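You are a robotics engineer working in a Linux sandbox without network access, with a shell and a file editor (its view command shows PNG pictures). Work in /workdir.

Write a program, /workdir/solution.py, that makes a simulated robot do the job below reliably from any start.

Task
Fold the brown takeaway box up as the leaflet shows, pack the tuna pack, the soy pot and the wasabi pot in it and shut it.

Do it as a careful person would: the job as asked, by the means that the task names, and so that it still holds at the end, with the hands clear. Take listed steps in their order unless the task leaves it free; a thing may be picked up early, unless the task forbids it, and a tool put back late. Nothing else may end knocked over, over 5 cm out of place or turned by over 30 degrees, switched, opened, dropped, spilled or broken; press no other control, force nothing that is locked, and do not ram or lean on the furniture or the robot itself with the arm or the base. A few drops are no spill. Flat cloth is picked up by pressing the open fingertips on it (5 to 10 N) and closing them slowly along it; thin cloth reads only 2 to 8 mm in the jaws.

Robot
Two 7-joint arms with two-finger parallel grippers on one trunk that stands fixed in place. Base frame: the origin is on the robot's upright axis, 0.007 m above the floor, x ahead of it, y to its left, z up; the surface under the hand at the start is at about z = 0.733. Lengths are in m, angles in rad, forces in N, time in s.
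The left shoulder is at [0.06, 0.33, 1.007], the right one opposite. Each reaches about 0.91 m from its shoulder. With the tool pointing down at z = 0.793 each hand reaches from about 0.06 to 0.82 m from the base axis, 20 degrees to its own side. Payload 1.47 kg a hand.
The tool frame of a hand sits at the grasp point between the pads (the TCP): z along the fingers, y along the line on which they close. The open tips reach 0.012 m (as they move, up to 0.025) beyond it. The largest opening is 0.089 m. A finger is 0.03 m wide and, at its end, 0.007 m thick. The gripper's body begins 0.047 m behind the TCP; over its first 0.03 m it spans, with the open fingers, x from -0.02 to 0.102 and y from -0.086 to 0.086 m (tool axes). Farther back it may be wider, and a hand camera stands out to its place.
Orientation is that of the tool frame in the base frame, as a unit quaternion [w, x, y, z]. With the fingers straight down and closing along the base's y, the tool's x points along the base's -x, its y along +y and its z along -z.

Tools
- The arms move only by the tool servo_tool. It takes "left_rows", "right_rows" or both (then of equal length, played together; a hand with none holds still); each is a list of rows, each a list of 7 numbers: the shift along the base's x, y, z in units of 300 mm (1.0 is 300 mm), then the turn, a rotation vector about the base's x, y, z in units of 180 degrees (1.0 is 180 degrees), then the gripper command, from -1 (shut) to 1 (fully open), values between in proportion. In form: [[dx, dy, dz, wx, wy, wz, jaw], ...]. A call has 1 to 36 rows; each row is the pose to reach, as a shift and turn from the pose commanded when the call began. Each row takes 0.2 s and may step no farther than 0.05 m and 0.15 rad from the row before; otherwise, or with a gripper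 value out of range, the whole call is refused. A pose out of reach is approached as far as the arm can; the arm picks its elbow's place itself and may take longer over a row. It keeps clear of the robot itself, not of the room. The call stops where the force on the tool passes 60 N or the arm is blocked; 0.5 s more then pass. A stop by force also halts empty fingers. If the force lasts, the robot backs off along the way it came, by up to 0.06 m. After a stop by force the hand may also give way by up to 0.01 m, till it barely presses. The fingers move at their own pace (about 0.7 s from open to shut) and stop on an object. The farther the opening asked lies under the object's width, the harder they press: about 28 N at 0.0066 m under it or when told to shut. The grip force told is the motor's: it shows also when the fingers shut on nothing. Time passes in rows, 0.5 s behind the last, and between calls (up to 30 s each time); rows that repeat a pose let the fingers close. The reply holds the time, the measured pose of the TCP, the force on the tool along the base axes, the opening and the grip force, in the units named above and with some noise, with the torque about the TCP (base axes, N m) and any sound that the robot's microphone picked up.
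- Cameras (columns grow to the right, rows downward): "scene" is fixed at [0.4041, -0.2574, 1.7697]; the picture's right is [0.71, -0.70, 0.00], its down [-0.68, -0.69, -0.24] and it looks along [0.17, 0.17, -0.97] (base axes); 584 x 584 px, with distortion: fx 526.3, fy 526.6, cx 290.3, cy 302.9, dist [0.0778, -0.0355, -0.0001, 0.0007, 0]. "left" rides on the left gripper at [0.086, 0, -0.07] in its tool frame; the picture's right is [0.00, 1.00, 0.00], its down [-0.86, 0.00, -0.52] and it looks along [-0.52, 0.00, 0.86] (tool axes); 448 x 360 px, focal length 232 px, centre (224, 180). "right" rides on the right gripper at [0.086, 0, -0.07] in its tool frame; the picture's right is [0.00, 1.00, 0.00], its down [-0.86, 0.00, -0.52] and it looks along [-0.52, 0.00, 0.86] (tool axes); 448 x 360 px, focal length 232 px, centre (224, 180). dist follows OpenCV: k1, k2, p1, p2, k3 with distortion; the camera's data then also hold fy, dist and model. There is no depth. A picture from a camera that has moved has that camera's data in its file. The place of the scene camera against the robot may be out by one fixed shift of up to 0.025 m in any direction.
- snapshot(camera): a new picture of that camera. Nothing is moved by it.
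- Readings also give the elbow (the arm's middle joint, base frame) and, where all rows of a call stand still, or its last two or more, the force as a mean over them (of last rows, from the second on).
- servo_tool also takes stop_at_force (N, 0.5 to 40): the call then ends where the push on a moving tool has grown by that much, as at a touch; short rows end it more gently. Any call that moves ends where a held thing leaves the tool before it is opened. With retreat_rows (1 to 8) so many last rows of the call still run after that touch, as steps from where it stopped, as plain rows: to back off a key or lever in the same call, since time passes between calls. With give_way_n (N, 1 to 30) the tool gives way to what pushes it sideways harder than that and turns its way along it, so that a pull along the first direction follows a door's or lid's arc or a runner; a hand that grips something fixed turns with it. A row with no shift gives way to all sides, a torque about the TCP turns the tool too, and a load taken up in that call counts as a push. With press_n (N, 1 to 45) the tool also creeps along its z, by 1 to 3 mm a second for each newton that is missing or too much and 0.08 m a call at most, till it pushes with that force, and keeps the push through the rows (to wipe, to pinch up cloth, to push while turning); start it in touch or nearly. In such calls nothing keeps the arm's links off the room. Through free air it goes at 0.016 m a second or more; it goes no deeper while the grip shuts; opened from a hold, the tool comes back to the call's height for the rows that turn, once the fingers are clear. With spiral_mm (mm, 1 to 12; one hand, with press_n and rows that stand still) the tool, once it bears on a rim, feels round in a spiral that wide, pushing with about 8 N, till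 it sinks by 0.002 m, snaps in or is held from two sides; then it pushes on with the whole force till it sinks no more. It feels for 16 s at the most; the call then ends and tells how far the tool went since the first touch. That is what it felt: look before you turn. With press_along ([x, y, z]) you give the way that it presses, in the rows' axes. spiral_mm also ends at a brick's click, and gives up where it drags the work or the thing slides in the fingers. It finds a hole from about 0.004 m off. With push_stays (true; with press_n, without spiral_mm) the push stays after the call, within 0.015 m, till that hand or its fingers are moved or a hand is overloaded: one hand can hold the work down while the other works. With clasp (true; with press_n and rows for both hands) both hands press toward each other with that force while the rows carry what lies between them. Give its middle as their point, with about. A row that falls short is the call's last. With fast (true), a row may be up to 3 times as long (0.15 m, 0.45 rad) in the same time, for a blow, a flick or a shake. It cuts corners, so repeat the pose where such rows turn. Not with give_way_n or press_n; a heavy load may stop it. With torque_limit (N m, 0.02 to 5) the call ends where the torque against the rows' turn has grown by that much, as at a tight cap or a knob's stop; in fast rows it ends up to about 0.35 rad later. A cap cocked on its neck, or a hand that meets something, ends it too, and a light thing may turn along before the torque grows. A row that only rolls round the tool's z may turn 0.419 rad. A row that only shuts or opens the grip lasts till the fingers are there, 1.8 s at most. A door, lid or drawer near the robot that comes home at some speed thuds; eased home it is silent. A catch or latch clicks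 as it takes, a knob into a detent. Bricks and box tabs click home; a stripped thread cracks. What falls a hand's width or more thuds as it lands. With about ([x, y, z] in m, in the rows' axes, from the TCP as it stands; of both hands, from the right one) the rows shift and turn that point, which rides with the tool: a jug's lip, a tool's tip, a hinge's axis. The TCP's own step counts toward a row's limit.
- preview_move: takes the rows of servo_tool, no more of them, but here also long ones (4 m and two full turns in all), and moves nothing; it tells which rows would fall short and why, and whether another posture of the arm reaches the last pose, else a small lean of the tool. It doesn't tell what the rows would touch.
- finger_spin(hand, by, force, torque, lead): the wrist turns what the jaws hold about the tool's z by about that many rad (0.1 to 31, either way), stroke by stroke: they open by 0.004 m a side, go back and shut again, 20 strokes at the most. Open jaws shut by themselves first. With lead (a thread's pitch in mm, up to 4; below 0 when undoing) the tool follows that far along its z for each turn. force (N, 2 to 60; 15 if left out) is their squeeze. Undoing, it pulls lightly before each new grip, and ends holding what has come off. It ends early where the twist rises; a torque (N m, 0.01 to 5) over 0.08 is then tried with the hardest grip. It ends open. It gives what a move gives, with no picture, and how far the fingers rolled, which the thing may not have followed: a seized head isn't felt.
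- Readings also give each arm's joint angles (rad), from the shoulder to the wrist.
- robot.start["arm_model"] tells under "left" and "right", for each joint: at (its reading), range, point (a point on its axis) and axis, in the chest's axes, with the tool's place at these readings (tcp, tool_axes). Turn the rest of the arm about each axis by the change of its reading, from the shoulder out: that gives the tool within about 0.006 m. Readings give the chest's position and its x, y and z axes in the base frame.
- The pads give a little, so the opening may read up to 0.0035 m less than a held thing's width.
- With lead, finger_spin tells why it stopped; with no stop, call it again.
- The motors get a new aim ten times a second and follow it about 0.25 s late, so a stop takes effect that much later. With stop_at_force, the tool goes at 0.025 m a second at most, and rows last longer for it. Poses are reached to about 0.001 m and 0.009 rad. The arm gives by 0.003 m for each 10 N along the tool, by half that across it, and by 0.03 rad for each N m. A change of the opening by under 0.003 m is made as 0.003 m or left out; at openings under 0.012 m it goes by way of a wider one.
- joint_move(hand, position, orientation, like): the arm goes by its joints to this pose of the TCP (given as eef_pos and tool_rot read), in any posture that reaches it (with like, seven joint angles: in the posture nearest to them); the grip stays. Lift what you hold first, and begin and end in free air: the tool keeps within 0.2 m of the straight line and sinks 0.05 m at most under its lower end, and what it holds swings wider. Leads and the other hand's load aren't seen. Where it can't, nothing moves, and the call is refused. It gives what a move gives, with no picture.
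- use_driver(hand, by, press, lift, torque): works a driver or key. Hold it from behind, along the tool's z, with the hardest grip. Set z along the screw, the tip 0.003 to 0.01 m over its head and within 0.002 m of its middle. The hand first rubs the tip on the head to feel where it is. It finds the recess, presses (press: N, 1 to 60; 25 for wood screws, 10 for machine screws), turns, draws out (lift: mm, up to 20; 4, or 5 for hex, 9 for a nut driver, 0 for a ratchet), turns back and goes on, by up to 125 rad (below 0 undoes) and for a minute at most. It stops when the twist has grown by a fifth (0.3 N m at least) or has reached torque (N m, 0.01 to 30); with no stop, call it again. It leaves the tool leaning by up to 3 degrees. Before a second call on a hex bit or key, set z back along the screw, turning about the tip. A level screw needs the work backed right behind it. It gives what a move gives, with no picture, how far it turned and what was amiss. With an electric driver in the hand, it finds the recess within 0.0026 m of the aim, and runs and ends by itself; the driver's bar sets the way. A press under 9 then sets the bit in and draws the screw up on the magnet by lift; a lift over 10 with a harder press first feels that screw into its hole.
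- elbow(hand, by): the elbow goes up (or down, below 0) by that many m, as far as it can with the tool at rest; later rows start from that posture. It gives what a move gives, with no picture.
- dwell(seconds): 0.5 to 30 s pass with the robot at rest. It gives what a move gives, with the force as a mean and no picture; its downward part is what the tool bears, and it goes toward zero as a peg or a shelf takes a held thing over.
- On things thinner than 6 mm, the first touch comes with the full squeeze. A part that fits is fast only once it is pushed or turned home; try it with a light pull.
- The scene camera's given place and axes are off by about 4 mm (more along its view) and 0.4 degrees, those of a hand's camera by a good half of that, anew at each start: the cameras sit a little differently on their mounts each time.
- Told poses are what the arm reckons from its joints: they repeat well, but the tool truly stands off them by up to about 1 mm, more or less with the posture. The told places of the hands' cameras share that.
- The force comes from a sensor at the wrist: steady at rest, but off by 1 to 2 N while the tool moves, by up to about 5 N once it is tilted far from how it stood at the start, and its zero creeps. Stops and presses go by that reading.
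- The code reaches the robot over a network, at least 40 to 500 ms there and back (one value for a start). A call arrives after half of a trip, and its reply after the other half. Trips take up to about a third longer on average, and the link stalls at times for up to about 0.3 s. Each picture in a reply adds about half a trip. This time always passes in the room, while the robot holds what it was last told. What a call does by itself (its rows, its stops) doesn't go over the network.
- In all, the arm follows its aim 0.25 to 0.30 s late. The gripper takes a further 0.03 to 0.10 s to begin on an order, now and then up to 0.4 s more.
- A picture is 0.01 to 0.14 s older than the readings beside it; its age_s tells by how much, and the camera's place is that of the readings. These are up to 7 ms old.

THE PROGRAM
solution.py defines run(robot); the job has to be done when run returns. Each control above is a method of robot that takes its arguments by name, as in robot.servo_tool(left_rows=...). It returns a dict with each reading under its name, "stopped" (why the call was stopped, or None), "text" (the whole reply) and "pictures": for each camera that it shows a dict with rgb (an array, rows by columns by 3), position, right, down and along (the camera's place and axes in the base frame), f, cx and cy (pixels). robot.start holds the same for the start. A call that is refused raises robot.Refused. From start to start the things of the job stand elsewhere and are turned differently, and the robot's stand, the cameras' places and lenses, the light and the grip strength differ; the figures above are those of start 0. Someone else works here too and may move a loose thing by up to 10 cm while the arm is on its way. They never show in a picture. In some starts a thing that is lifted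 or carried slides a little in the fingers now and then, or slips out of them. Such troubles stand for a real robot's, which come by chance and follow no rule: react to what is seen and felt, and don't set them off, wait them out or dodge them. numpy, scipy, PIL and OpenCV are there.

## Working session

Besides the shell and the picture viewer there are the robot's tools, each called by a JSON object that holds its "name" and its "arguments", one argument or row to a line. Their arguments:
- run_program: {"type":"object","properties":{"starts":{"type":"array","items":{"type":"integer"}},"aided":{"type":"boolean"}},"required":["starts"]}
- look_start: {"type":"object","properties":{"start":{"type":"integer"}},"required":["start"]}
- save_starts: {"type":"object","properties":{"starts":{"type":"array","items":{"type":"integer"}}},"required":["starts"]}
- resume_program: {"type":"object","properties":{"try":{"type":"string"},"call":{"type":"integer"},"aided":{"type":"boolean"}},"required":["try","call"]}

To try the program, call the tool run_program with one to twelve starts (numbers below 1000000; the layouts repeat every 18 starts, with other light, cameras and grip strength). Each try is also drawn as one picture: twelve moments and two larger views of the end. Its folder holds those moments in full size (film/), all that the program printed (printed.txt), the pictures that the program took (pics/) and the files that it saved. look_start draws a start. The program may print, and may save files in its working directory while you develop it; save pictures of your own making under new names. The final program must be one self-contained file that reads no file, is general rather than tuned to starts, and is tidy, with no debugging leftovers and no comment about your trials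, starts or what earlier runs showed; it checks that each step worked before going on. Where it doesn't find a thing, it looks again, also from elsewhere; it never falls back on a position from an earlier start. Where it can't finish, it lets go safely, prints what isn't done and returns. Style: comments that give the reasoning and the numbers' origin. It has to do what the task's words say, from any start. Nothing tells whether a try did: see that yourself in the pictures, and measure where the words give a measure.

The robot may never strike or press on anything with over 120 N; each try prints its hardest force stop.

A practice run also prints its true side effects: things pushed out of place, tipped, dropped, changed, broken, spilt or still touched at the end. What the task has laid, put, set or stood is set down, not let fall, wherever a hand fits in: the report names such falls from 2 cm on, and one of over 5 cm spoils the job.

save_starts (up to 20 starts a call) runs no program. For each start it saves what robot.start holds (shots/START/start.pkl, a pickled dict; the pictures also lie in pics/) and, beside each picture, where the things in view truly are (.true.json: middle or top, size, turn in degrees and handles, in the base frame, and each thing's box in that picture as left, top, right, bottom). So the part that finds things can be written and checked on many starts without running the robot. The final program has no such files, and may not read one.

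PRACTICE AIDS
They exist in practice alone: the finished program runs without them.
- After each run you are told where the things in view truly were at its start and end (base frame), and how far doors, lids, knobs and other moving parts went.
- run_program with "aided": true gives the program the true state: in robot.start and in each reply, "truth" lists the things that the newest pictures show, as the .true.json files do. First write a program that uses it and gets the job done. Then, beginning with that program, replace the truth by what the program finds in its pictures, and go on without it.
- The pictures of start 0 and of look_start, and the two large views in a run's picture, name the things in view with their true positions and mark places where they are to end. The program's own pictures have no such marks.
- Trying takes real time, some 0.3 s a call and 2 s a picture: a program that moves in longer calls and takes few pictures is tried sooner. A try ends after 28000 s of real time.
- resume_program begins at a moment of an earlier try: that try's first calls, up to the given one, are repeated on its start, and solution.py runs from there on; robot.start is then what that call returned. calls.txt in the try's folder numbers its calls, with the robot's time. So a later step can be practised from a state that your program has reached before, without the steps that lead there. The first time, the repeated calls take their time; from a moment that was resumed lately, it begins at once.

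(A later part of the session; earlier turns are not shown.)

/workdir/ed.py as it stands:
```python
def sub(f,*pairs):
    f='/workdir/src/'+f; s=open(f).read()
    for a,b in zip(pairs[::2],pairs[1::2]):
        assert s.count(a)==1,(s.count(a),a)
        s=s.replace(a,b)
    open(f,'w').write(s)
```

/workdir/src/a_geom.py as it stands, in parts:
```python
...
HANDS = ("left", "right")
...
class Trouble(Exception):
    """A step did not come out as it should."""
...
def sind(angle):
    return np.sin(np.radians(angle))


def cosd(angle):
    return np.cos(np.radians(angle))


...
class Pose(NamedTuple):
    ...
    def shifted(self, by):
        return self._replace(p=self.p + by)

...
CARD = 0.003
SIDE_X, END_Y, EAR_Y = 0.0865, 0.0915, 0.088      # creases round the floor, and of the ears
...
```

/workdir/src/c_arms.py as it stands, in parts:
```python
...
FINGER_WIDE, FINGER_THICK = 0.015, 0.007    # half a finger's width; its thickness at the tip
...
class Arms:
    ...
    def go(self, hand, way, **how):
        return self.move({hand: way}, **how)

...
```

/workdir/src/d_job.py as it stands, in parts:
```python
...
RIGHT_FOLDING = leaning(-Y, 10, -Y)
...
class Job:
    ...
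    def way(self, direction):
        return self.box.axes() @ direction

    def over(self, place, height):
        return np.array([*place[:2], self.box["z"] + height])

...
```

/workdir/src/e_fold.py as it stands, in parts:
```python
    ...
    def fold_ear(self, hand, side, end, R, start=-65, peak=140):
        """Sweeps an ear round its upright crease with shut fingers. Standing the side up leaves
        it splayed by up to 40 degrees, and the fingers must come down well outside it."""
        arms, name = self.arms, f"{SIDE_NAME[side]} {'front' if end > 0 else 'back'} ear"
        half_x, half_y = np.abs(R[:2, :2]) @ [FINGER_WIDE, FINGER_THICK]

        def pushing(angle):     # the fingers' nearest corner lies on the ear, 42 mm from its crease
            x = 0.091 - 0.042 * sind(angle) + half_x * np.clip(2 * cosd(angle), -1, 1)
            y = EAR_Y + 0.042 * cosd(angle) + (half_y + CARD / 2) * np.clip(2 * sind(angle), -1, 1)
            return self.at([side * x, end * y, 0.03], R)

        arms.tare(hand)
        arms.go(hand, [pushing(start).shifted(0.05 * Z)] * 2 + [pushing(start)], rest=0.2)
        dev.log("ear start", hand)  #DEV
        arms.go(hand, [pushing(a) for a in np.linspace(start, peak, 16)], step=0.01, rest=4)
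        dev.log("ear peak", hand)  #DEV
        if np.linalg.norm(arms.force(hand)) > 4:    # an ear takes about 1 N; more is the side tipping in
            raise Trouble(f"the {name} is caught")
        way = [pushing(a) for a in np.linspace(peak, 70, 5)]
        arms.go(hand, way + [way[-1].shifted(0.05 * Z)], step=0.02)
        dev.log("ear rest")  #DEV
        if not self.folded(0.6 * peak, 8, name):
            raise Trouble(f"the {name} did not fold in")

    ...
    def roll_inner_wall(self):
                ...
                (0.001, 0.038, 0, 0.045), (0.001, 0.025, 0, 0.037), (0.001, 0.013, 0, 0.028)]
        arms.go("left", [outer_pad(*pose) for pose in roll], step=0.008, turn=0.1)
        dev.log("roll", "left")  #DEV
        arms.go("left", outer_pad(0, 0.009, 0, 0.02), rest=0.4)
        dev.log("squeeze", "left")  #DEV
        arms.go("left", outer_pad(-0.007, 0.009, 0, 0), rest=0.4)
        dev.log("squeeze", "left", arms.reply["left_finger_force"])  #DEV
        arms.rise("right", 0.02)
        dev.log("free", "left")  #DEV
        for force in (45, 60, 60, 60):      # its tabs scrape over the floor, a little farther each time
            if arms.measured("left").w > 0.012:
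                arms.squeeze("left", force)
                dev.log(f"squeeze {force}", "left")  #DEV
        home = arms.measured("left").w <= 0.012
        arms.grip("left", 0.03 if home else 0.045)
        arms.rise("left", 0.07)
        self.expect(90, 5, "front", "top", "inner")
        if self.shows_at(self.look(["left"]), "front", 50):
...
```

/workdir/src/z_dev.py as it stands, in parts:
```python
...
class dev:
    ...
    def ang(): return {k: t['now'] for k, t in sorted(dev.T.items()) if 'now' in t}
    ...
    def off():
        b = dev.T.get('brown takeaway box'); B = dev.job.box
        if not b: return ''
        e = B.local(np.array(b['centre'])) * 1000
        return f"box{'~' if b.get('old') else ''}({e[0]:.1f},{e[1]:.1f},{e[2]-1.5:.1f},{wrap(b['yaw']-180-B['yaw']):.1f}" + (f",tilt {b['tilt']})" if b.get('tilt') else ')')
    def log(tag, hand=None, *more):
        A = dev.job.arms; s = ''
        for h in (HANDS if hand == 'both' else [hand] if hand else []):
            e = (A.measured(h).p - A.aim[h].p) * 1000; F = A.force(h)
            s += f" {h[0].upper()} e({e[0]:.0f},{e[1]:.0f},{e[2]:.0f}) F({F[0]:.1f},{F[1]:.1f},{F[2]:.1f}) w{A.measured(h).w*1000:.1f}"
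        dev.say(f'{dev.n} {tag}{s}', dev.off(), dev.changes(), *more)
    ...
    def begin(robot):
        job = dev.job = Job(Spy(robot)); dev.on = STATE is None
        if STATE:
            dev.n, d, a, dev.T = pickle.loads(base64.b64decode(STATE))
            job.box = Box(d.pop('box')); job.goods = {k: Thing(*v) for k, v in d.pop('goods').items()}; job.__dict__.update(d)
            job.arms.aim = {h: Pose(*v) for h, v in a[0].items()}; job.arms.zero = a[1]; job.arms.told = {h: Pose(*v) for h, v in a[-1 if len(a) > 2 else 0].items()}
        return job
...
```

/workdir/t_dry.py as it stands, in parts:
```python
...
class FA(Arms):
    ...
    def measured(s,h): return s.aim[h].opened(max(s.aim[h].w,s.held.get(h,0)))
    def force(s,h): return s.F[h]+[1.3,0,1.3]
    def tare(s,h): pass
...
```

{"name": "resume_program", "arguments": {
  "try": "086_start4019",
  "call": 118,
  "aided": true
}}

```text
start 4019: the program ran to its end; ended at 583 s after 144 calls; force stops 0; side effects: takeaway front is still touched; takeaway inner is still touched; picture: runs/087_start4019/film.png
truly, at the start (base frame, m): brown takeaway box middle [0.553, -0.114, 0.751], turned -152.0 degrees; tuna pack middle [0.662, 0.31, 0.763], turned 132.0 degrees; brown takeaway box inside top [0.554, -0.115, 0.753], turned -152.0 degrees; soy pot middle [0.609, 0.262, 0.763], turned 132.0 degrees; wasabi pot middle [0.554, 0.212, 0.763], turned 132.0 degrees; brown takeaway box right front ear middle [0.399, -0.064, 0.751], turned to -0.0 degrees (shut 90.0, open 0.0); brown takeaway box front wall middle [0.497, -0.011, 0.751], turned to 0.1 degrees (shut 90.0, open 0.0); brown takeaway box right side middle [0.454, -0.167, 0.751], turned to 0.0 degrees (shut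 90.0, open 0.0); brown takeaway box wall top middle [0.483, 0.015, 0.751], turned to 0.0 degrees (shut 90.0, open 0.0); brown takeaway box inner wall middle [0.47, 0.04, 0.751], turned to 0.0 degrees (shut 90.0, open 0.0); brown takeaway box left front ear middle [0.596, 0.043, 0.751], turned to -0.0 degrees (shut 90.0, open 0.0); brown takeaway box right back ear middle [0.51, -0.27, 0.751], turned to 0.1 degrees (shut 90.0, open 0.0); brown takeaway box left side middle [0.652, -0.06, 0.751], turned to 0.0 degrees (shut 90.0, open 0.0); brown takeaway box back wall middle [0.609, -0.217, 0.751], turned to 0.0 degrees (shut 90.0, open 0.0); grinder nut middle [0.519, 0.488, 0.903], turned -83.0 degrees; brown takeaway box left back ear middle [0.707, -0.163, 0.751], turned to 0.1 degrees (shut 90.0, open 0.0)
truly, at the end (base frame, m): brown takeaway box middle [0.465, -0.145, 0.751], turned 180.0 degrees; tuna pack middle [0.662, 0.31, 0.763], turned 132.0 degrees; brown takeaway box inside top [0.465, -0.146, 0.753], turned 180.0 degrees; soy pot middle [0.609, 0.262, 0.763], turned 132.0 degrees; wasabi pot middle [0.554, 0.212, 0.763], turned 132.0 degrees; brown takeaway box front wall middle [0.465, -0.053, 0.777], turned to 89.6 degrees (shut 90.0, open 0.0); brown takeaway box inner wall middle [0.465, -0.059, 0.777], turned to 88.2 degrees (shut 90.0, open 0.0); brown takeaway box wall top middle [0.465, -0.056, 0.802], turned to 92.3 degrees (shut 90.0, open 0.0); brown takeaway box left front ear middle [0.522, -0.056, 0.777], turned to 89.6 degrees (shut 90.0, open 0.0); brown takeaway box right back ear middle [0.407, -0.231, 0.777], turned to 94.0 degrees (shut 90.0, open 0.0); brown takeaway box back wall middle [0.465, -0.262, 0.751], turned to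 0.0 degrees (shut 90.0, open 0.0); brown takeaway box left side middle [0.551, -0.145, 0.777], turned to 90.1 degrees (shut 90.0, open 0.0); brown takeaway box right side middle [0.378, -0.145, 0.777], turned to 90.1 degrees (shut 90.0, open 0.0); brown takeaway box left back ear middle [0.523, -0.231, 0.777], turned to 93.8 degrees (shut 90.0, open 0.0); brown takeaway box right lid wing middle [0.363, -0.377, 0.752], turned to 1.2 degrees (shut 90.0, open 0.0); brown takeaway box lid middle [0.465, -0.374, 0.751], turned to -0.0 degrees (shut 90.0, open 0.0)
truly, parts that move: brown takeaway box right front ear turns from 90 (shut) to 0 (open) degrees: -0 at the start, -65.8 to 142.7 on the way, 89.6 at the end; brown takeaway box front wall turns from 90 (shut) to 0 (open) degrees: 0.1 at the start, -0.5 to 90.7 on the way, 89.6 at the end; brown takeaway box right side turns from 90 (shut) to 0 (open) degrees: 0 at the start, 0 to 157.1 on the way, 90.1 at the end; brown takeaway box wall top turns from 90 (shut) to 0 (open) degrees: 0 at the start, -0.1 to 97.8 on the way, 92.3 at the end; brown takeaway box inner wall turns from 90 (shut) to 0 (open) degrees: 0 at the start, 0 to 104.7 on the way, 88.2 at the end; brown takeaway box left front ear turns from 90 (shut) to 0 (open) degrees: -0 at the start, -70 to 140.9 on the way, 89.6 at the end; brown takeaway box right back ear turns from 90 (shut) to 0 (open) degrees: 0.1 at the start, -65.8 to 160.1 on the way, 94 at the end; brown takeaway box left side turns from 90 (shut) to 0 (open) degrees: 0 at the start, 0 to 158.5 on the way, 90.1 at the end
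The box is folded, packed and shut.
```

```bash
cd /workdir && ./L fold_back_ears 'ear [sp]\|TROU\|roll\|squeeze\|free\|shows front\|seat\|reach' 150 | grep -v "shows .* ear"
```

```text
runs/087_start4019
129 ear start R e(-0,-0,0) F(-0.5,-0.2,-0.1) box(0.5,-1.0,0.7,-0.4) fbe=-34 ffe=-34 fs=90 nbe=-33 nfe=-32 ns=81
131 ear peak R e(-1,0,0) F(-0.9,-0.8,0.3) box(0.5,-1.0,0.7,-0.4) fbe=142 fs=86
136 ear start R e(-1,-0,0) F(-0.5,0.0,0.1) box(0.3,-1.4,0.7,-0.2) nbe=-26
138 ear peak R e(-0,0,0) F(0.8,-0.2,0.4) box(0.3,-1.4,0.7,-0.2) nbe=144 ns=86
155 ear start L e(0,0,-0) F(0.1,-0.2,-0.2) box(-0.1,0.0,0.7,-0.2) 
157 ear peak L e(-0,0,0) F(-0.2,0.0,0.4) box(-0.1,0.0,0.7,-0.2) ffe=141
162 ear start L e(0,-0,0) F(0.2,0.3,-0.1) box(0.4,-0.2,0.7,-0.2) 
164 ear peak L e(0,0,-0) F(0.9,0.5,0.1) box(0.4,-0.2,0.7,-0.2) nfe=143
218 roll L e(1,-0,3) F(0.9,-1.2,3.5) w26.8 box(0.6,0.6,0.7,-0.4) ffe=90 fro=90 inn=55 nfe=90 top=98
219 squeeze L e(1,-2,5) F(-1.2,-0.2,7.8) w23.9 box(0.6,0.6,0.7,-0.4) inn=61
220 squeeze L e(1,-3,6) F(-1.1,-2.3,8.1) w22.9 box(0.6,0.6,0.7,-0.4) inn=63 top=96 20.1
222 free L e(2,-3,6) F(-0.5,-1.0,6.9) w22.4 box(0.6,0.6,0.7,-0.4) inn=65
   ! 223 ['fingers rolled: -0.105', 'strokes: 1']
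224 squeeze 45 L e(3,-1,5) F(0.4,0.5,9.2) w22.4 box(3.6,2.6,0.7,1.6) inn=70 top=91
   ! 225 ['fingers rolled: -0.105', 'strokes: 1']
226 squeeze 60 L e(3,0,5) F(1.1,0.4,7.3) w19.5 box(5.6,2.6,0.7,2.6) inn=87 top=80
   ! 227 ['fingers rolled: -0.105', 'strokes: 1']
228 squeeze 60 L e(1,-1,4) F(0.2,-0.3,5.1) w14.0 box(2.5,-1.4,0.7,1.6) inn=104 top=71
   ! 229 ['fingers rolled: -0.105', 'strokes: 1']
230 squeeze 60 L e(0,-1,3) F(-3.1,1.1,4.9) w9.1 box(-0.5,-3.4,0.7,0.6) top=76
    shows front left -33.0
240 seat L e(8,-7,24) F(2.0,0.0,32.8) box(-0.3,-3.5,0.7,-0.4) inn=87 top=92
251 ear start R e(0,1,1) F(0.4,0.1,0.2) box(0.8,-1.4,0.7,-0.4) 
252 ear peak R e(-0,0,-0) F(-0.4,0.0,-0.5) box(0.8,-1.4,0.7,-0.4) fbe=160
257 ear start R e(-0,0,0) F(0.1,0.5,0.7) box(1.2,-0.9,0.7,-0.6) 
258 ear peak R e(-0,-0,0) F(0.7,0.2,-0.2) box(0.2,-0.9,0.7,-0.6) nbe=160
```

```bash
cd /workdir
cat > solution.py <<'EOF'
def run(robot):
    r = robot.snapshot(camera="right")
    print({k: r[k] for k in ("right_eef_pos", "right_ft_force") if k in r} or {k: robot.start[k] for k in ("right_eef_pos", "right_ft_force")})
    print({t["name"][19:]: t["now"] for t in r.get("truth", []) if "now" in t and ("back" in t["name"] or "side" in t["name"])})
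EOF
```

```text
(no output)
```

{"name": "resume_program", "arguments": {
  "try": "085_start4019",
  "call": 138,
  "aided": true
}}

```text
start 4019: the program ran to its end; ended at 305 s after 1 calls; force stops 0; side effects: takeaway is still touched; takeaway right side is still touched; takeaway right back ear is still touched; picture: runs/088_start4019/film.png
truly, at the start (base frame, m): brown takeaway box middle [0.553, -0.114, 0.751], turned -152.0 degrees; tuna pack middle [0.662, 0.31, 0.763], turned 132.0 degrees; brown takeaway box inside top [0.554, -0.115, 0.753], turned -152.0 degrees; soy pot middle [0.609, 0.262, 0.763], turned 132.0 degrees; wasabi pot middle [0.554, 0.212, 0.763], turned 132.0 degrees; brown takeaway box right front ear middle [0.399, -0.064, 0.751], turned to -0.0 degrees (shut 90.0, open 0.0); brown takeaway box front wall middle [0.497, -0.011, 0.751], turned to 0.1 degrees (shut 90.0, open 0.0); brown takeaway box right side middle [0.454, -0.167, 0.751], turned to 0.0 degrees (shut 90.0, open 0.0); brown takeaway box wall top middle [0.483, 0.015, 0.751], turned to 0.0 degrees (shut 90.0, open 0.0); brown takeaway box inner wall middle [0.47, 0.04, 0.751], turned to 0.0 degrees (shut 90.0, open 0.0); brown takeaway box left front ear middle [0.596, 0.043, 0.751], turned to -0.0 degrees (shut 90.0, open 0.0); brown takeaway box right back ear middle [0.51, -0.27, 0.751], turned to 0.1 degrees (shut 90.0, open 0.0); brown takeaway box left side middle [0.652, -0.06, 0.751], turned to 0.0 degrees (shut 90.0, open 0.0); brown takeaway box back wall middle [0.609, -0.217, 0.751], turned to 0.0 degrees (shut 90.0, open 0.0); grinder nut middle [0.519, 0.488, 0.903], turned -83.0 degrees; brown takeaway box left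 back ear middle [0.707, -0.163, 0.751], turned to 0.1 degrees (shut 90.0, open 0.0)
truly, at the end (base frame, m): brown takeaway box middle [0.503, -0.144, 0.751], turned -178.0 degrees; tuna pack middle [0.662, 0.31, 0.763], turned 132.0 degrees; brown takeaway box inside top [0.504, -0.146, 0.753], turned -178.0 degrees; soy pot middle [0.609, 0.262, 0.763], turned 132.0 degrees; wasabi pot middle [0.554, 0.212, 0.763], turned 132.0 degrees; brown takeaway box right back ear middle [0.438, -0.264, 0.771], turned to -5.7 degrees (shut 90.0, open 0.0); brown takeaway box front wall middle [0.498, -0.027, 0.752], turned to 1.0 degrees (shut 90.0, open 0.0); brown takeaway box right side middle [0.435, -0.147, 0.77], turned to 134.1 degrees (shut 90.0, open 0.0); brown takeaway box back wall middle [0.509, -0.262, 0.751], turned to 0.0 degrees (shut 90.0, open 0.0); brown takeaway box wall top middle [0.497, 0.002, 0.752], turned to 0.0 degrees (shut 90.0, open 0.0); brown takeaway box right front ear middle [0.419, -0.035, 0.78], turned to -32.0 degrees (shut 90.0, open 0.0); brown takeaway box left side middle [0.592, -0.141, 0.777], turned to 85.2 degrees (shut 90.0, open 0.0); brown takeaway box left front ear middle [0.603, -0.027, 0.775], turned to -33.1 degrees (shut 90.0, open 0.0); brown takeaway box inner wall middle [0.496, 0.03, 0.753], turned to 0.0 degrees (shut 90.0, open 0.0); brown takeaway box left back ear middle [0.568, -0.234, 0.779], turned to 82.7 degrees (shut 90.0, open 0.0); brown takeaway box right lid wing middle [0.412, -0.381, 0.752], turned to 1.3 degrees (shut 90.0, open 0.0)
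truly, parts that move: brown takeaway box right front ear turns from 90 (shut) to 0 (open) degrees: -0 at the start, -66.2 to 0.1 on the way, -32 at the end; brown takeaway box front wall turns from 90 (shut) to 0 (open) degrees: 0.1 at the start, -0 to 3.1 on the way, 1 at the end; brown takeaway box right side turns from 90 (shut) to 0 (open) degrees: 0 at the start, 0 to 157.2 on the way, 134.1 at the end; brown takeaway box wall top turns from 90 (shut) to 0 (open) degrees: 0 at the start, 0 to 0 on the way, 0 at the end; brown takeaway box inner wall turns from 90 (shut) to 0 (open) degrees: 0 at the start, 0 to 0 on the way, 0 at the end; brown takeaway box left front ear turns from 90 (shut) to 0 (open) degrees: -0 at the start, -69.1 to -0 on the way, -33.1 at the end; brown takeaway box right back ear turns from 90 (shut) to 0 (open) degrees: 0.1 at the start, -66.1 to 0.6 on the way, -5.7 at the end; brown takeaway box left side turns from 90 (shut) to 0 (open) degrees: 0 at the start, 0 to 158.2 on the way, 85.2 at the end
{'right_eef_pos': [0.439, -0.225, 0.8035], 'right_ft_force': [-2.5, -0.7, 0.7]}
{'right back ear': -5.7, 'right side': 134.1, 'back wall': -0.0, 'left side': 85.2, 'left back ear': 82.7}
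```

```bash
cd /workdir
./mk crease_lid 086 fold_back_ears && cat >> solution.py <<'EOF'
def run(robot):
    job = dev.begin(robot); arms = job.arms
    arms.aim = {h: arms.measured(h) for h in HANDS}; p0 = arms.aim["right"].p
    half_x, half_y = np.abs(RIGHT_FOLDING[:2, :2]) @ [FINGER_WIDE, FINGER_THICK]
    def P(a): return -np.array([0.091 - 0.042 * sind(a) + half_x * np.clip(2 * cosd(a), -1, 1), EAR_Y + 0.042 * cosd(a) + (half_y + CARD / 2) * np.clip(2 * sind(a), 0, 1), 0])
    def say(a, r): A = dev.ang(); dev.say(round(a), r["right_eef_pos"], r["right_ft_force"], {k: A.get(k) for k in ("near side", "near back ear", "back")}, dev.off())
    dev.say("== x"); job.robot.snapshot(camera="right"); say(-45, robot.start)
    A = np.linspace(-45, 140, 16)[:9]
    for a, b in zip(A, A[1:]):
        r = job.robot.servo_tool(right_rows=[[*((P(b) - P(a)) / 0.3), 0, 0, 0, -1]]); job.robot.snapshot(camera="right"); say(b, r)
EOF
```

```text
/workdir/runs/086_start4019 call 118
```

{"name": "resume_program", "arguments": {
  "try": "085_start4019",
  "call": 136,
  "aided": true
}}

```text
start 4019: the program ran to its end; ended at 310 s after 17 calls; force stops 0; side effects: takeaway is still touched; takeaway right back ear is still touched; picture: runs/089_start4019/film.png
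truly, at the start (base frame, m): brown takeaway box middle [0.553, -0.114, 0.751], turned -152.0 degrees; tuna pack middle [0.662, 0.31, 0.763], turned 132.0 degrees; brown takeaway box inside top [0.554, -0.115, 0.753], turned -152.0 degrees; soy pot middle [0.609, 0.262, 0.763], turned 132.0 degrees; wasabi pot middle [0.554, 0.212, 0.763], turned 132.0 degrees; brown takeaway box right front ear middle [0.399, -0.064, 0.751], turned to -0.0 degrees (shut 90.0, open 0.0); brown takeaway box front wall middle [0.497, -0.011, 0.751], turned to 0.1 degrees (shut 90.0, open 0.0); brown takeaway box right side middle [0.454, -0.167, 0.751], turned to 0.0 degrees (shut 90.0, open 0.0); brown takeaway box wall top middle [0.483, 0.015, 0.751], turned to 0.0 degrees (shut 90.0, open 0.0); brown takeaway box inner wall middle [0.47, 0.04, 0.751], turned to 0.0 degrees (shut 90.0, open 0.0); brown takeaway box left front ear middle [0.596, 0.043, 0.751], turned to -0.0 degrees (shut 90.0, open 0.0); brown takeaway box right back ear middle [0.51, -0.27, 0.751], turned to 0.1 degrees (shut 90.0, open 0.0); brown takeaway box left side middle [0.652, -0.06, 0.751], turned to 0.0 degrees (shut 90.0, open 0.0); brown takeaway box back wall middle [0.609, -0.217, 0.751], turned to 0.0 degrees (shut 90.0, open 0.0); grinder nut middle [0.519, 0.488, 0.903], turned -83.0 degrees; brown takeaway box left back ear middle [0.707, -0.163, 0.751], turned to 0.1 degrees (shut 90.0, open 0.0)
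truly, at the end (base frame, m): brown takeaway box middle [0.497, -0.149, 0.752], turned -180.0 degrees; tuna pack middle [0.662, 0.31, 0.763], turned 132.0 degrees; brown takeaway box inside top [0.497, -0.15, 0.754], turned -180.0 degrees; soy pot middle [0.609, 0.262, 0.763], turned 132.0 degrees; wasabi pot middle [0.554, 0.212, 0.763], turned 132.0 degrees; brown takeaway box right back ear middle [0.43, -0.265, 0.772], turned to 5.6 degrees (shut 90.0, open 0.0); brown takeaway box front wall middle [0.497, -0.031, 0.751], turned to 0.8 degrees (shut 90.0, open 0.0); brown takeaway box back wall middle [0.498, -0.266, 0.752], turned to -3.8 degrees (shut 90.0, open 0.0); brown takeaway box right side middle [0.428, -0.149, 0.772], turned to 130.7 degrees (shut 90.0, open 0.0); brown takeaway box wall top middle [0.497, -0.003, 0.751], turned to 0.0 degrees (shut 90.0, open 0.0); brown takeaway box right front ear middle [0.415, -0.036, 0.78], turned to -32.0 degrees (shut 90.0, open 0.0); brown takeaway box left side middle [0.586, -0.148, 0.778], turned to 85.2 degrees (shut 90.0, open 0.0); brown takeaway box right lid wing middle [0.396, -0.382, 0.752], turned to 1.3 degrees (shut 90.0, open 0.0); brown takeaway box left front ear middle [0.602, -0.035, 0.775], turned to -33.1 degrees (shut 90.0, open 0.0); brown takeaway box inner wall middle [0.497, 0.026, 0.751], turned to 0.0 degrees (shut 90.0, open 0.0); brown takeaway box lid middle [0.498, -0.378, 0.751], turned to 3.0 degrees (shut 90.0, open 0.0)
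truly, parts that move: brown takeaway box right front ear turns from 90 (shut) to 0 (open) degrees: -0 at the start, -66.2 to 0.1 on the way, -32 at the end; brown takeaway box front wall turns from 90 (shut) to 0 (open) degrees: 0.1 at the start, -0 to 3.1 on the way, 0.8 at the end; brown takeaway box right side turns from 90 (shut) to 0 (open) degrees: 0 at the start, 0 to 157.2 on the way, 130.7 at the end; brown takeaway box wall top turns from 90 (shut) to 0 (open) degrees: 0 at the start, 0 to 0 on the way, 0 at the end; brown takeaway box inner wall turns from 90 (shut) to 0 (open) degrees: 0 at the start, 0 to 0 on the way, 0 at the end; brown takeaway box left front ear turns from 90 (shut) to 0 (open) degrees: -0 at the start, -69.1 to -0 on the way, -33.1 at the end; brown takeaway box right back ear turns from 90 (shut) to 0 (open) degrees: 0.1 at the start, -66.1 to 5.9 on the way, 5.6 at the end; brown takeaway box left side turns from 90 (shut) to 0 (open) degrees: 0 at the start, 0 to 158.2 on the way, 85.2 at the end
```

```bash
cd /workdir && cat runs/089_*/log.txt | cut -c1-170
```

```text
== x
-45 [0.37, -0.2718, 0.8122] [-9.3, -2.9, 24.0] {'near side': 81.0, 'near back ear': -32.3, 'back': 0.0} box(-0.9,-0.8,0.7,-0.2)
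-33 [0.3779, -0.2757, 0.8135] [-7.3, 1.4, 23.8] {'near side': 81.2, 'near back ear': -20.4, 'back': 0.0} box(-0.9,-0.8,0.7,-0.2)
-20 [0.3871, -0.278, 0.815] [-6.8, 5.3, 26.6] {'near side': 82.7, 'near back ear': -8.6, 'back': 0.0} box(-0.9,-0.8,0.7,-0.2)
-8 [0.3986, -0.2795, 0.816] [-1.7, 8.0, 25.4] {'near side': 91.4, 'near back ear': -2.0, 'back': 0.0} box(-0.9,-0.8,0.7,-0.2)
4 [0.4074, -0.2843, 0.8133] [1.6, 0.9, 18.6] {'near side': 97.3, 'near back ear': 3.0, 'back': 0.0} box(-0.9,-0.8,0.7,-0.2)
17 [0.4138, -0.2906, 0.8089] [1.8, 0.2, 9.6] {'near side': 103.7, 'near back ear': 5.3, 'back': 0.0} box(-0.9,-0.8,0.7,-0.2)
29 [0.42, -0.2927, 0.8064] [-0.6, 1.0, 8.3] {'near side': 111.1, 'near back ear': 5.8, 'back': -0.9} box(-0.9,-0.8,0.7,-0.2)
41 [0.4264, -0.291, 0.8044] [-1.5, -5.2, 4.3] {'near side': 121.9, 'near back ear': 5.6, 'back': -2.5} box(-0.9,-0.8,1.7,-0.2,tilt 1)
54 [0.4316, -0.284, 0.8038] [-2.4, -4.2, 3.1] {'near side': 130.7, 'near back ear': 5.6, 'back': -3.9} box(-0.9,-0.8,1.7,-0.2,tilt 1)
```

```bash
cd /workdir
cat > /tmp/e.py <<'EOF'
from ed import sub
sub('e_fold.py',
'''        dev.log("ear start", hand)  #DEV
''','''        dev.log("ear start", hand)  #DEV
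        if arms.force(hand)[2] > 4:
            raise Trouble(f"the fingers came down on the {name}")
        arms.tare(hand)
''',
'''        if np.linalg.norm(arms.force(hand)) > 4:    # an ear takes about 1 N; more is the side tipping in
            raise Trouble(f"the {name} is caught")
''','''        # Bent this far, an ear pushes the fingers inward; a side that has tipped instead pushes them out.
        if arms.force(hand) @ self.way(side * X) > 1.3:
            raise Trouble(f"the {name} is caught")
''',
'''        for force in (45, 60, 60, 60):      # its''','''        for force in [45] + [60] * 5:       # its''')
EOF
PYTHONPATH=. python3 /tmp/e.py && ./mk bring_box_near 087 lock_front && python3 - <<'EOF'
s=open('solution.py').read()
a='''        dev.log("free", "left")  #DEV
'''
assert a in s
s=s.replace(a,'''        arms.go("left", arms.aim["left"].shifted((arms.measured("left").p - arms.aim["left"].p) * Z * 1.1), rest=0.6)
'''+a)
open('solution.py','w').write(s)
EOF
```

```text
/workdir/runs/087_start4019 call 215
```

{"name": "resume_program", "arguments": {
  "try": "087_start4019",
  "call": 215,
  "aided": true
}}

```text
start 4019: the program ran to its end; ended at 543 s after 25 calls; force stops 0; side effects: none; picture: runs/090_start4019/film.png
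truly, at the start (base frame, m): brown takeaway box middle [0.553, -0.114, 0.751], turned -152.0 degrees; tuna pack middle [0.662, 0.31, 0.763], turned 132.0 degrees; brown takeaway box inside top [0.554, -0.115, 0.753], turned -152.0 degrees; soy pot middle [0.609, 0.262, 0.763], turned 132.0 degrees; wasabi pot middle [0.554, 0.212, 0.763], turned 132.0 degrees; brown takeaway box right front ear middle [0.399, -0.064, 0.751], turned to -0.0 degrees (shut 90.0, open 0.0); brown takeaway box front wall middle [0.497, -0.011, 0.751], turned to 0.1 degrees (shut 90.0, open 0.0); brown takeaway box right side middle [0.454, -0.167, 0.751], turned to 0.0 degrees (shut 90.0, open 0.0); brown takeaway box wall top middle [0.483, 0.015, 0.751], turned to 0.0 degrees (shut 90.0, open 0.0); brown takeaway box inner wall middle [0.47, 0.04, 0.751], turned to 0.0 degrees (shut 90.0, open 0.0); brown takeaway box left front ear middle [0.596, 0.043, 0.751], turned to -0.0 degrees (shut 90.0, open 0.0); brown takeaway box right back ear middle [0.51, -0.27, 0.751], turned to 0.1 degrees (shut 90.0, open 0.0); brown takeaway box left side middle [0.652, -0.06, 0.751], turned to 0.0 degrees (shut 90.0, open 0.0); brown takeaway box back wall middle [0.609, -0.217, 0.751], turned to 0.0 degrees (shut 90.0, open 0.0); grinder nut middle [0.519, 0.488, 0.903], turned -83.0 degrees; brown takeaway box left back ear middle [0.707, -0.163, 0.751], turned to 0.1 degrees (shut 90.0, open 0.0)
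truly, at the end (base frame, m): brown takeaway box middle [0.499, -0.151, 0.751], turned -180.0 degrees; tuna pack middle [0.662, 0.31, 0.763], turned 132.0 degrees; brown takeaway box inside top [0.499, -0.152, 0.753], turned -180.0 degrees; soy pot middle [0.609, 0.262, 0.763], turned 132.0 degrees; wasabi pot middle [0.554, 0.212, 0.763], turned 132.0 degrees; brown takeaway box wall top middle [0.498, -0.062, 0.802], turned to 93.9 degrees (shut 90.0, open 0.0); brown takeaway box right back ear middle [0.441, -0.243, 0.777], turned to 83.6 degrees (shut 90.0, open 0.0); brown takeaway box left back ear middle [0.557, -0.242, 0.777], turned to 82.1 degrees (shut 90.0, open 0.0); brown takeaway box front wall middle [0.498, -0.059, 0.777], turned to 89.5 degrees (shut 90.0, open 0.0); brown takeaway box inner wall middle [0.498, -0.066, 0.777], turned to 85.3 degrees (shut 90.0, open 0.0); brown takeaway box back wall middle [0.499, -0.268, 0.751], turned to -0.0 degrees (shut 90.0, open 0.0); brown takeaway box left front ear middle [0.555, -0.062, 0.777], turned to 89.6 degrees (shut 90.0, open 0.0); brown takeaway box right side middle [0.412, -0.151, 0.777], turned to 90.1 degrees (shut 90.0, open 0.0); brown takeaway box left side middle [0.585, -0.15, 0.777], turned to 90.1 degrees (shut 90.0, open 0.0); brown takeaway box lid middle [0.5, -0.38, 0.751], turned to 0.0 degrees (shut 90.0, open 0.0); brown takeaway box right lid wing middle [0.398, -0.384, 0.752], turned to 1.2 degrees (shut 90.0, open 0.0)
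truly, parts that move: brown takeaway box right front ear turns from 90 (shut) to 0 (open) degrees: -0 at the start, -31.6 to 142.7 on the way, 89.6 at the end; brown takeaway box front wall turns from 90 (shut) to 0 (open) degrees: 0.1 at the start, -0.5 to 90.6 on the way, 89.5 at the end; brown takeaway box right side turns from 90 (shut) to 0 (open) degrees: 0 at the start, 0 to 90.9 on the way, 90.1 at the end; brown takeaway box wall top turns from 90 (shut) to 0 (open) degrees: 0 at the start, -0.1 to 97.9 on the way, 93.9 at the end; brown takeaway box inner wall turns from 90 (shut) to 0 (open) degrees: 0 at the start, 0 to 105.2 on the way, 85.3 at the end; brown takeaway box left front ear turns from 90 (shut) to 0 (open) degrees: -0 at the start, -33.8 to 140.9 on the way, 89.6 at the end; brown takeaway box right back ear turns from 90 (shut) to 0 (open) degrees: 0.1 at the start, -33.2 to 144.3 on the way, 83.6 at the end; brown takeaway box left side turns from 90 (shut) to 0 (open) degrees: 0 at the start, 0 to 90.5 on the way, 90.1 at the end
The box is folded, packed and shut.
```

```bash
cd /workdir && ./L lock_front 'TROU\|roll L\|squeeze\|free\|shows front\|seat' 150
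```

```text
runs/090_start4019
218 roll L e(2,-1,3) F(0.2,0.2,4.3) w27.6 box(0.6,0.6,0.7,-0.4) fbe=82 ffe=90 fs=90 fro=90 inn=54 nbe=84 nfe=90 ns=90 top=98
219 squeeze L e(2,-2,6) F(-1.1,-0.1,7.8) w23.7 box(0.6,0.6,0.7,-0.4) inn=61
220 squeeze L e(2,-4,7) F(0.4,-3.1,7.2) w22.4 box(0.6,0.6,0.7,-0.4) inn=64 top=96 20.1
223 free L e(0,-1,1) F(-0.6,0.0,1.8) w22.1 box(-1.4,3.6,1.7,-0.4) inn=66 top=94
225 squeeze 45 L e(2,-0,2) F(1.1,-1.3,3.2) w20.0 box(0.6,1.6,0.7,0.6) inn=77 top=87
227 squeeze 60 L e(1,0,2) F(-0.4,1.3,3.8) w16.4 box(0.6,0.6,0.7,0.6) inn=92 top=77
229 squeeze 60 L e(1,-0,1) F(1.7,0.0,1.5) w12.5 box(0.5,-1.4,0.7,0.6) inn=105 top=70
231 squeeze 60 L e(0,-0,1) F(0.2,0.2,0.1) w9.1 box(-0.5,-2.4,1.7,-0.4) top=75
    shows front left -34.0
239 seat L e(7,-7,24) F(1.3,-1.3,31.8) box(0.5,-2.0,0.7,-0.4) inn=85 top=94
```

```bash
cd /workdir && ./mk final && grep -n "dev\b\|DEV" solution.py; awk 'length>115' solution.py; wc solution.py; python3 -c "import ast;ast.parse(open('solution.py').read())"; python3 -m pyflakes solution.py 2>&1 | head; diff bak/s085/solution_final.py solution.py
```

```text
 1517  9721 79008 solution.py
python3.13: No module named pyflakes
720,721c720
<         votes = 0
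<         for view in views:
---
>         for view in views:      # each for itself, since an arm may hide the place from the others
726,727c725,727
<             votes += np.nansum(np.sign(excess[bare] - 0.25))
<         return votes > 5
---
>             if np.nansum(np.sign(excess[bare] - 0.25)) > 12:
>                 return True
>         return False
1002,1003c1002,1005
<     def fold_ear(self, hand, side, end, R, start, peak):
<         """Sweeps an ear round its upright crease with shut fingers."""
---
>     def fold_ear(self, hand, side, end, R, start=-65, peak=140):
>         """Sweeps an ear round its upright crease with shut fingers. Standing the side up leaves
>         it splayed by up to 40 degrees, and the fingers must come down well outside it."""
>         arms, name = self.arms, f"{SIDE_NAME[side]} {'front' if end > 0 else 'back'} ear"
1008c1010
<             y = EAR_Y + 0.042 * cosd(angle) + (half_y + CARD / 2) * np.clip(2 * sind(angle), 0, 1)
---
>             y = EAR_Y + 0.042 * cosd(angle) + (half_y + CARD / 2) * np.clip(2 * sind(angle), -1, 1)
1011,1012c1013,1021
<         self.arms.go(hand, [pushing(start).shifted(0.05 * Z), pushing(start)], rest=0.2)
<         self.arms.go(hand, [pushing(a) for a in np.linspace(start, peak, 16)], step=0.01, rest=4)
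---
>         arms.tare(hand)
>         arms.go(hand, [pushing(start).shifted(0.05 * Z)] * 2 + [pushing(start)], rest=0.2)
>         if arms.force(hand)[2] > 4:
>             raise Trouble(f"the fingers came down on the {name}")
>         arms.tare(hand)
>         arms.go(hand, [pushing(a) for a in np.linspace(start, peak, 16)], step=0.01, rest=4)
>         # Bent this far, an ear pushes the fingers inward; a side that has tipped instead pushes them out.
>         if arms.force(hand) @ self.way(side * X) > 1.3:
>             raise Trouble(f"the {name} is caught")
1014,1015c1023
<         self.arms.go(hand, way + [way[-1].shifted(0.05 * Z)], step=0.02)
<         name = f"{SIDE_NAME[side]} {'front' if end > 0 else 'back'} ear"
---
>         arms.go(hand, way + [way[-1].shifted(0.05 * Z)], step=0.02)
1027c1035
<             self.fold_ear("right", side, -1, RIGHT_FOLDING, -45, 140)
---
>             self.fold_ear("right", side, -1, RIGHT_FOLDING)
1044c1052
<             self.fold_ear("left", side, 1, LEFT_FOLDING, -45, 140)
---
>             self.fold_ear("left", side, 1, LEFT_FOLDING)
1121c1129
<         for force in (45, 60):
---
>         for force in [45] + [60] * 5:       # its tabs scrape over the floor, a little farther each time
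1124,1127c1132,1133
<         self.expect(50, 20, "inner")    # as it rests if it springs out again
<         if arms.measured("left").w > 0.012:
<             raise Trouble("the inner wall would not go home")
<         arms.grip("left", 0.03)
---
>         home = arms.measured("left").w <= 0.012
>         arms.grip("left", 0.03 if home else 0.045)
1128a1135,1140
>         self.expect(90, 5, "front", "top", "inner")
>         if self.shows_at(self.look(["left"]), "front", 50):
>             self.expect(50, 15, "front", "top", "inner")
>             raise Trouble("the front wall sprang open again")
>         if not home:
>             raise Trouble("the inner wall would not go home")
```

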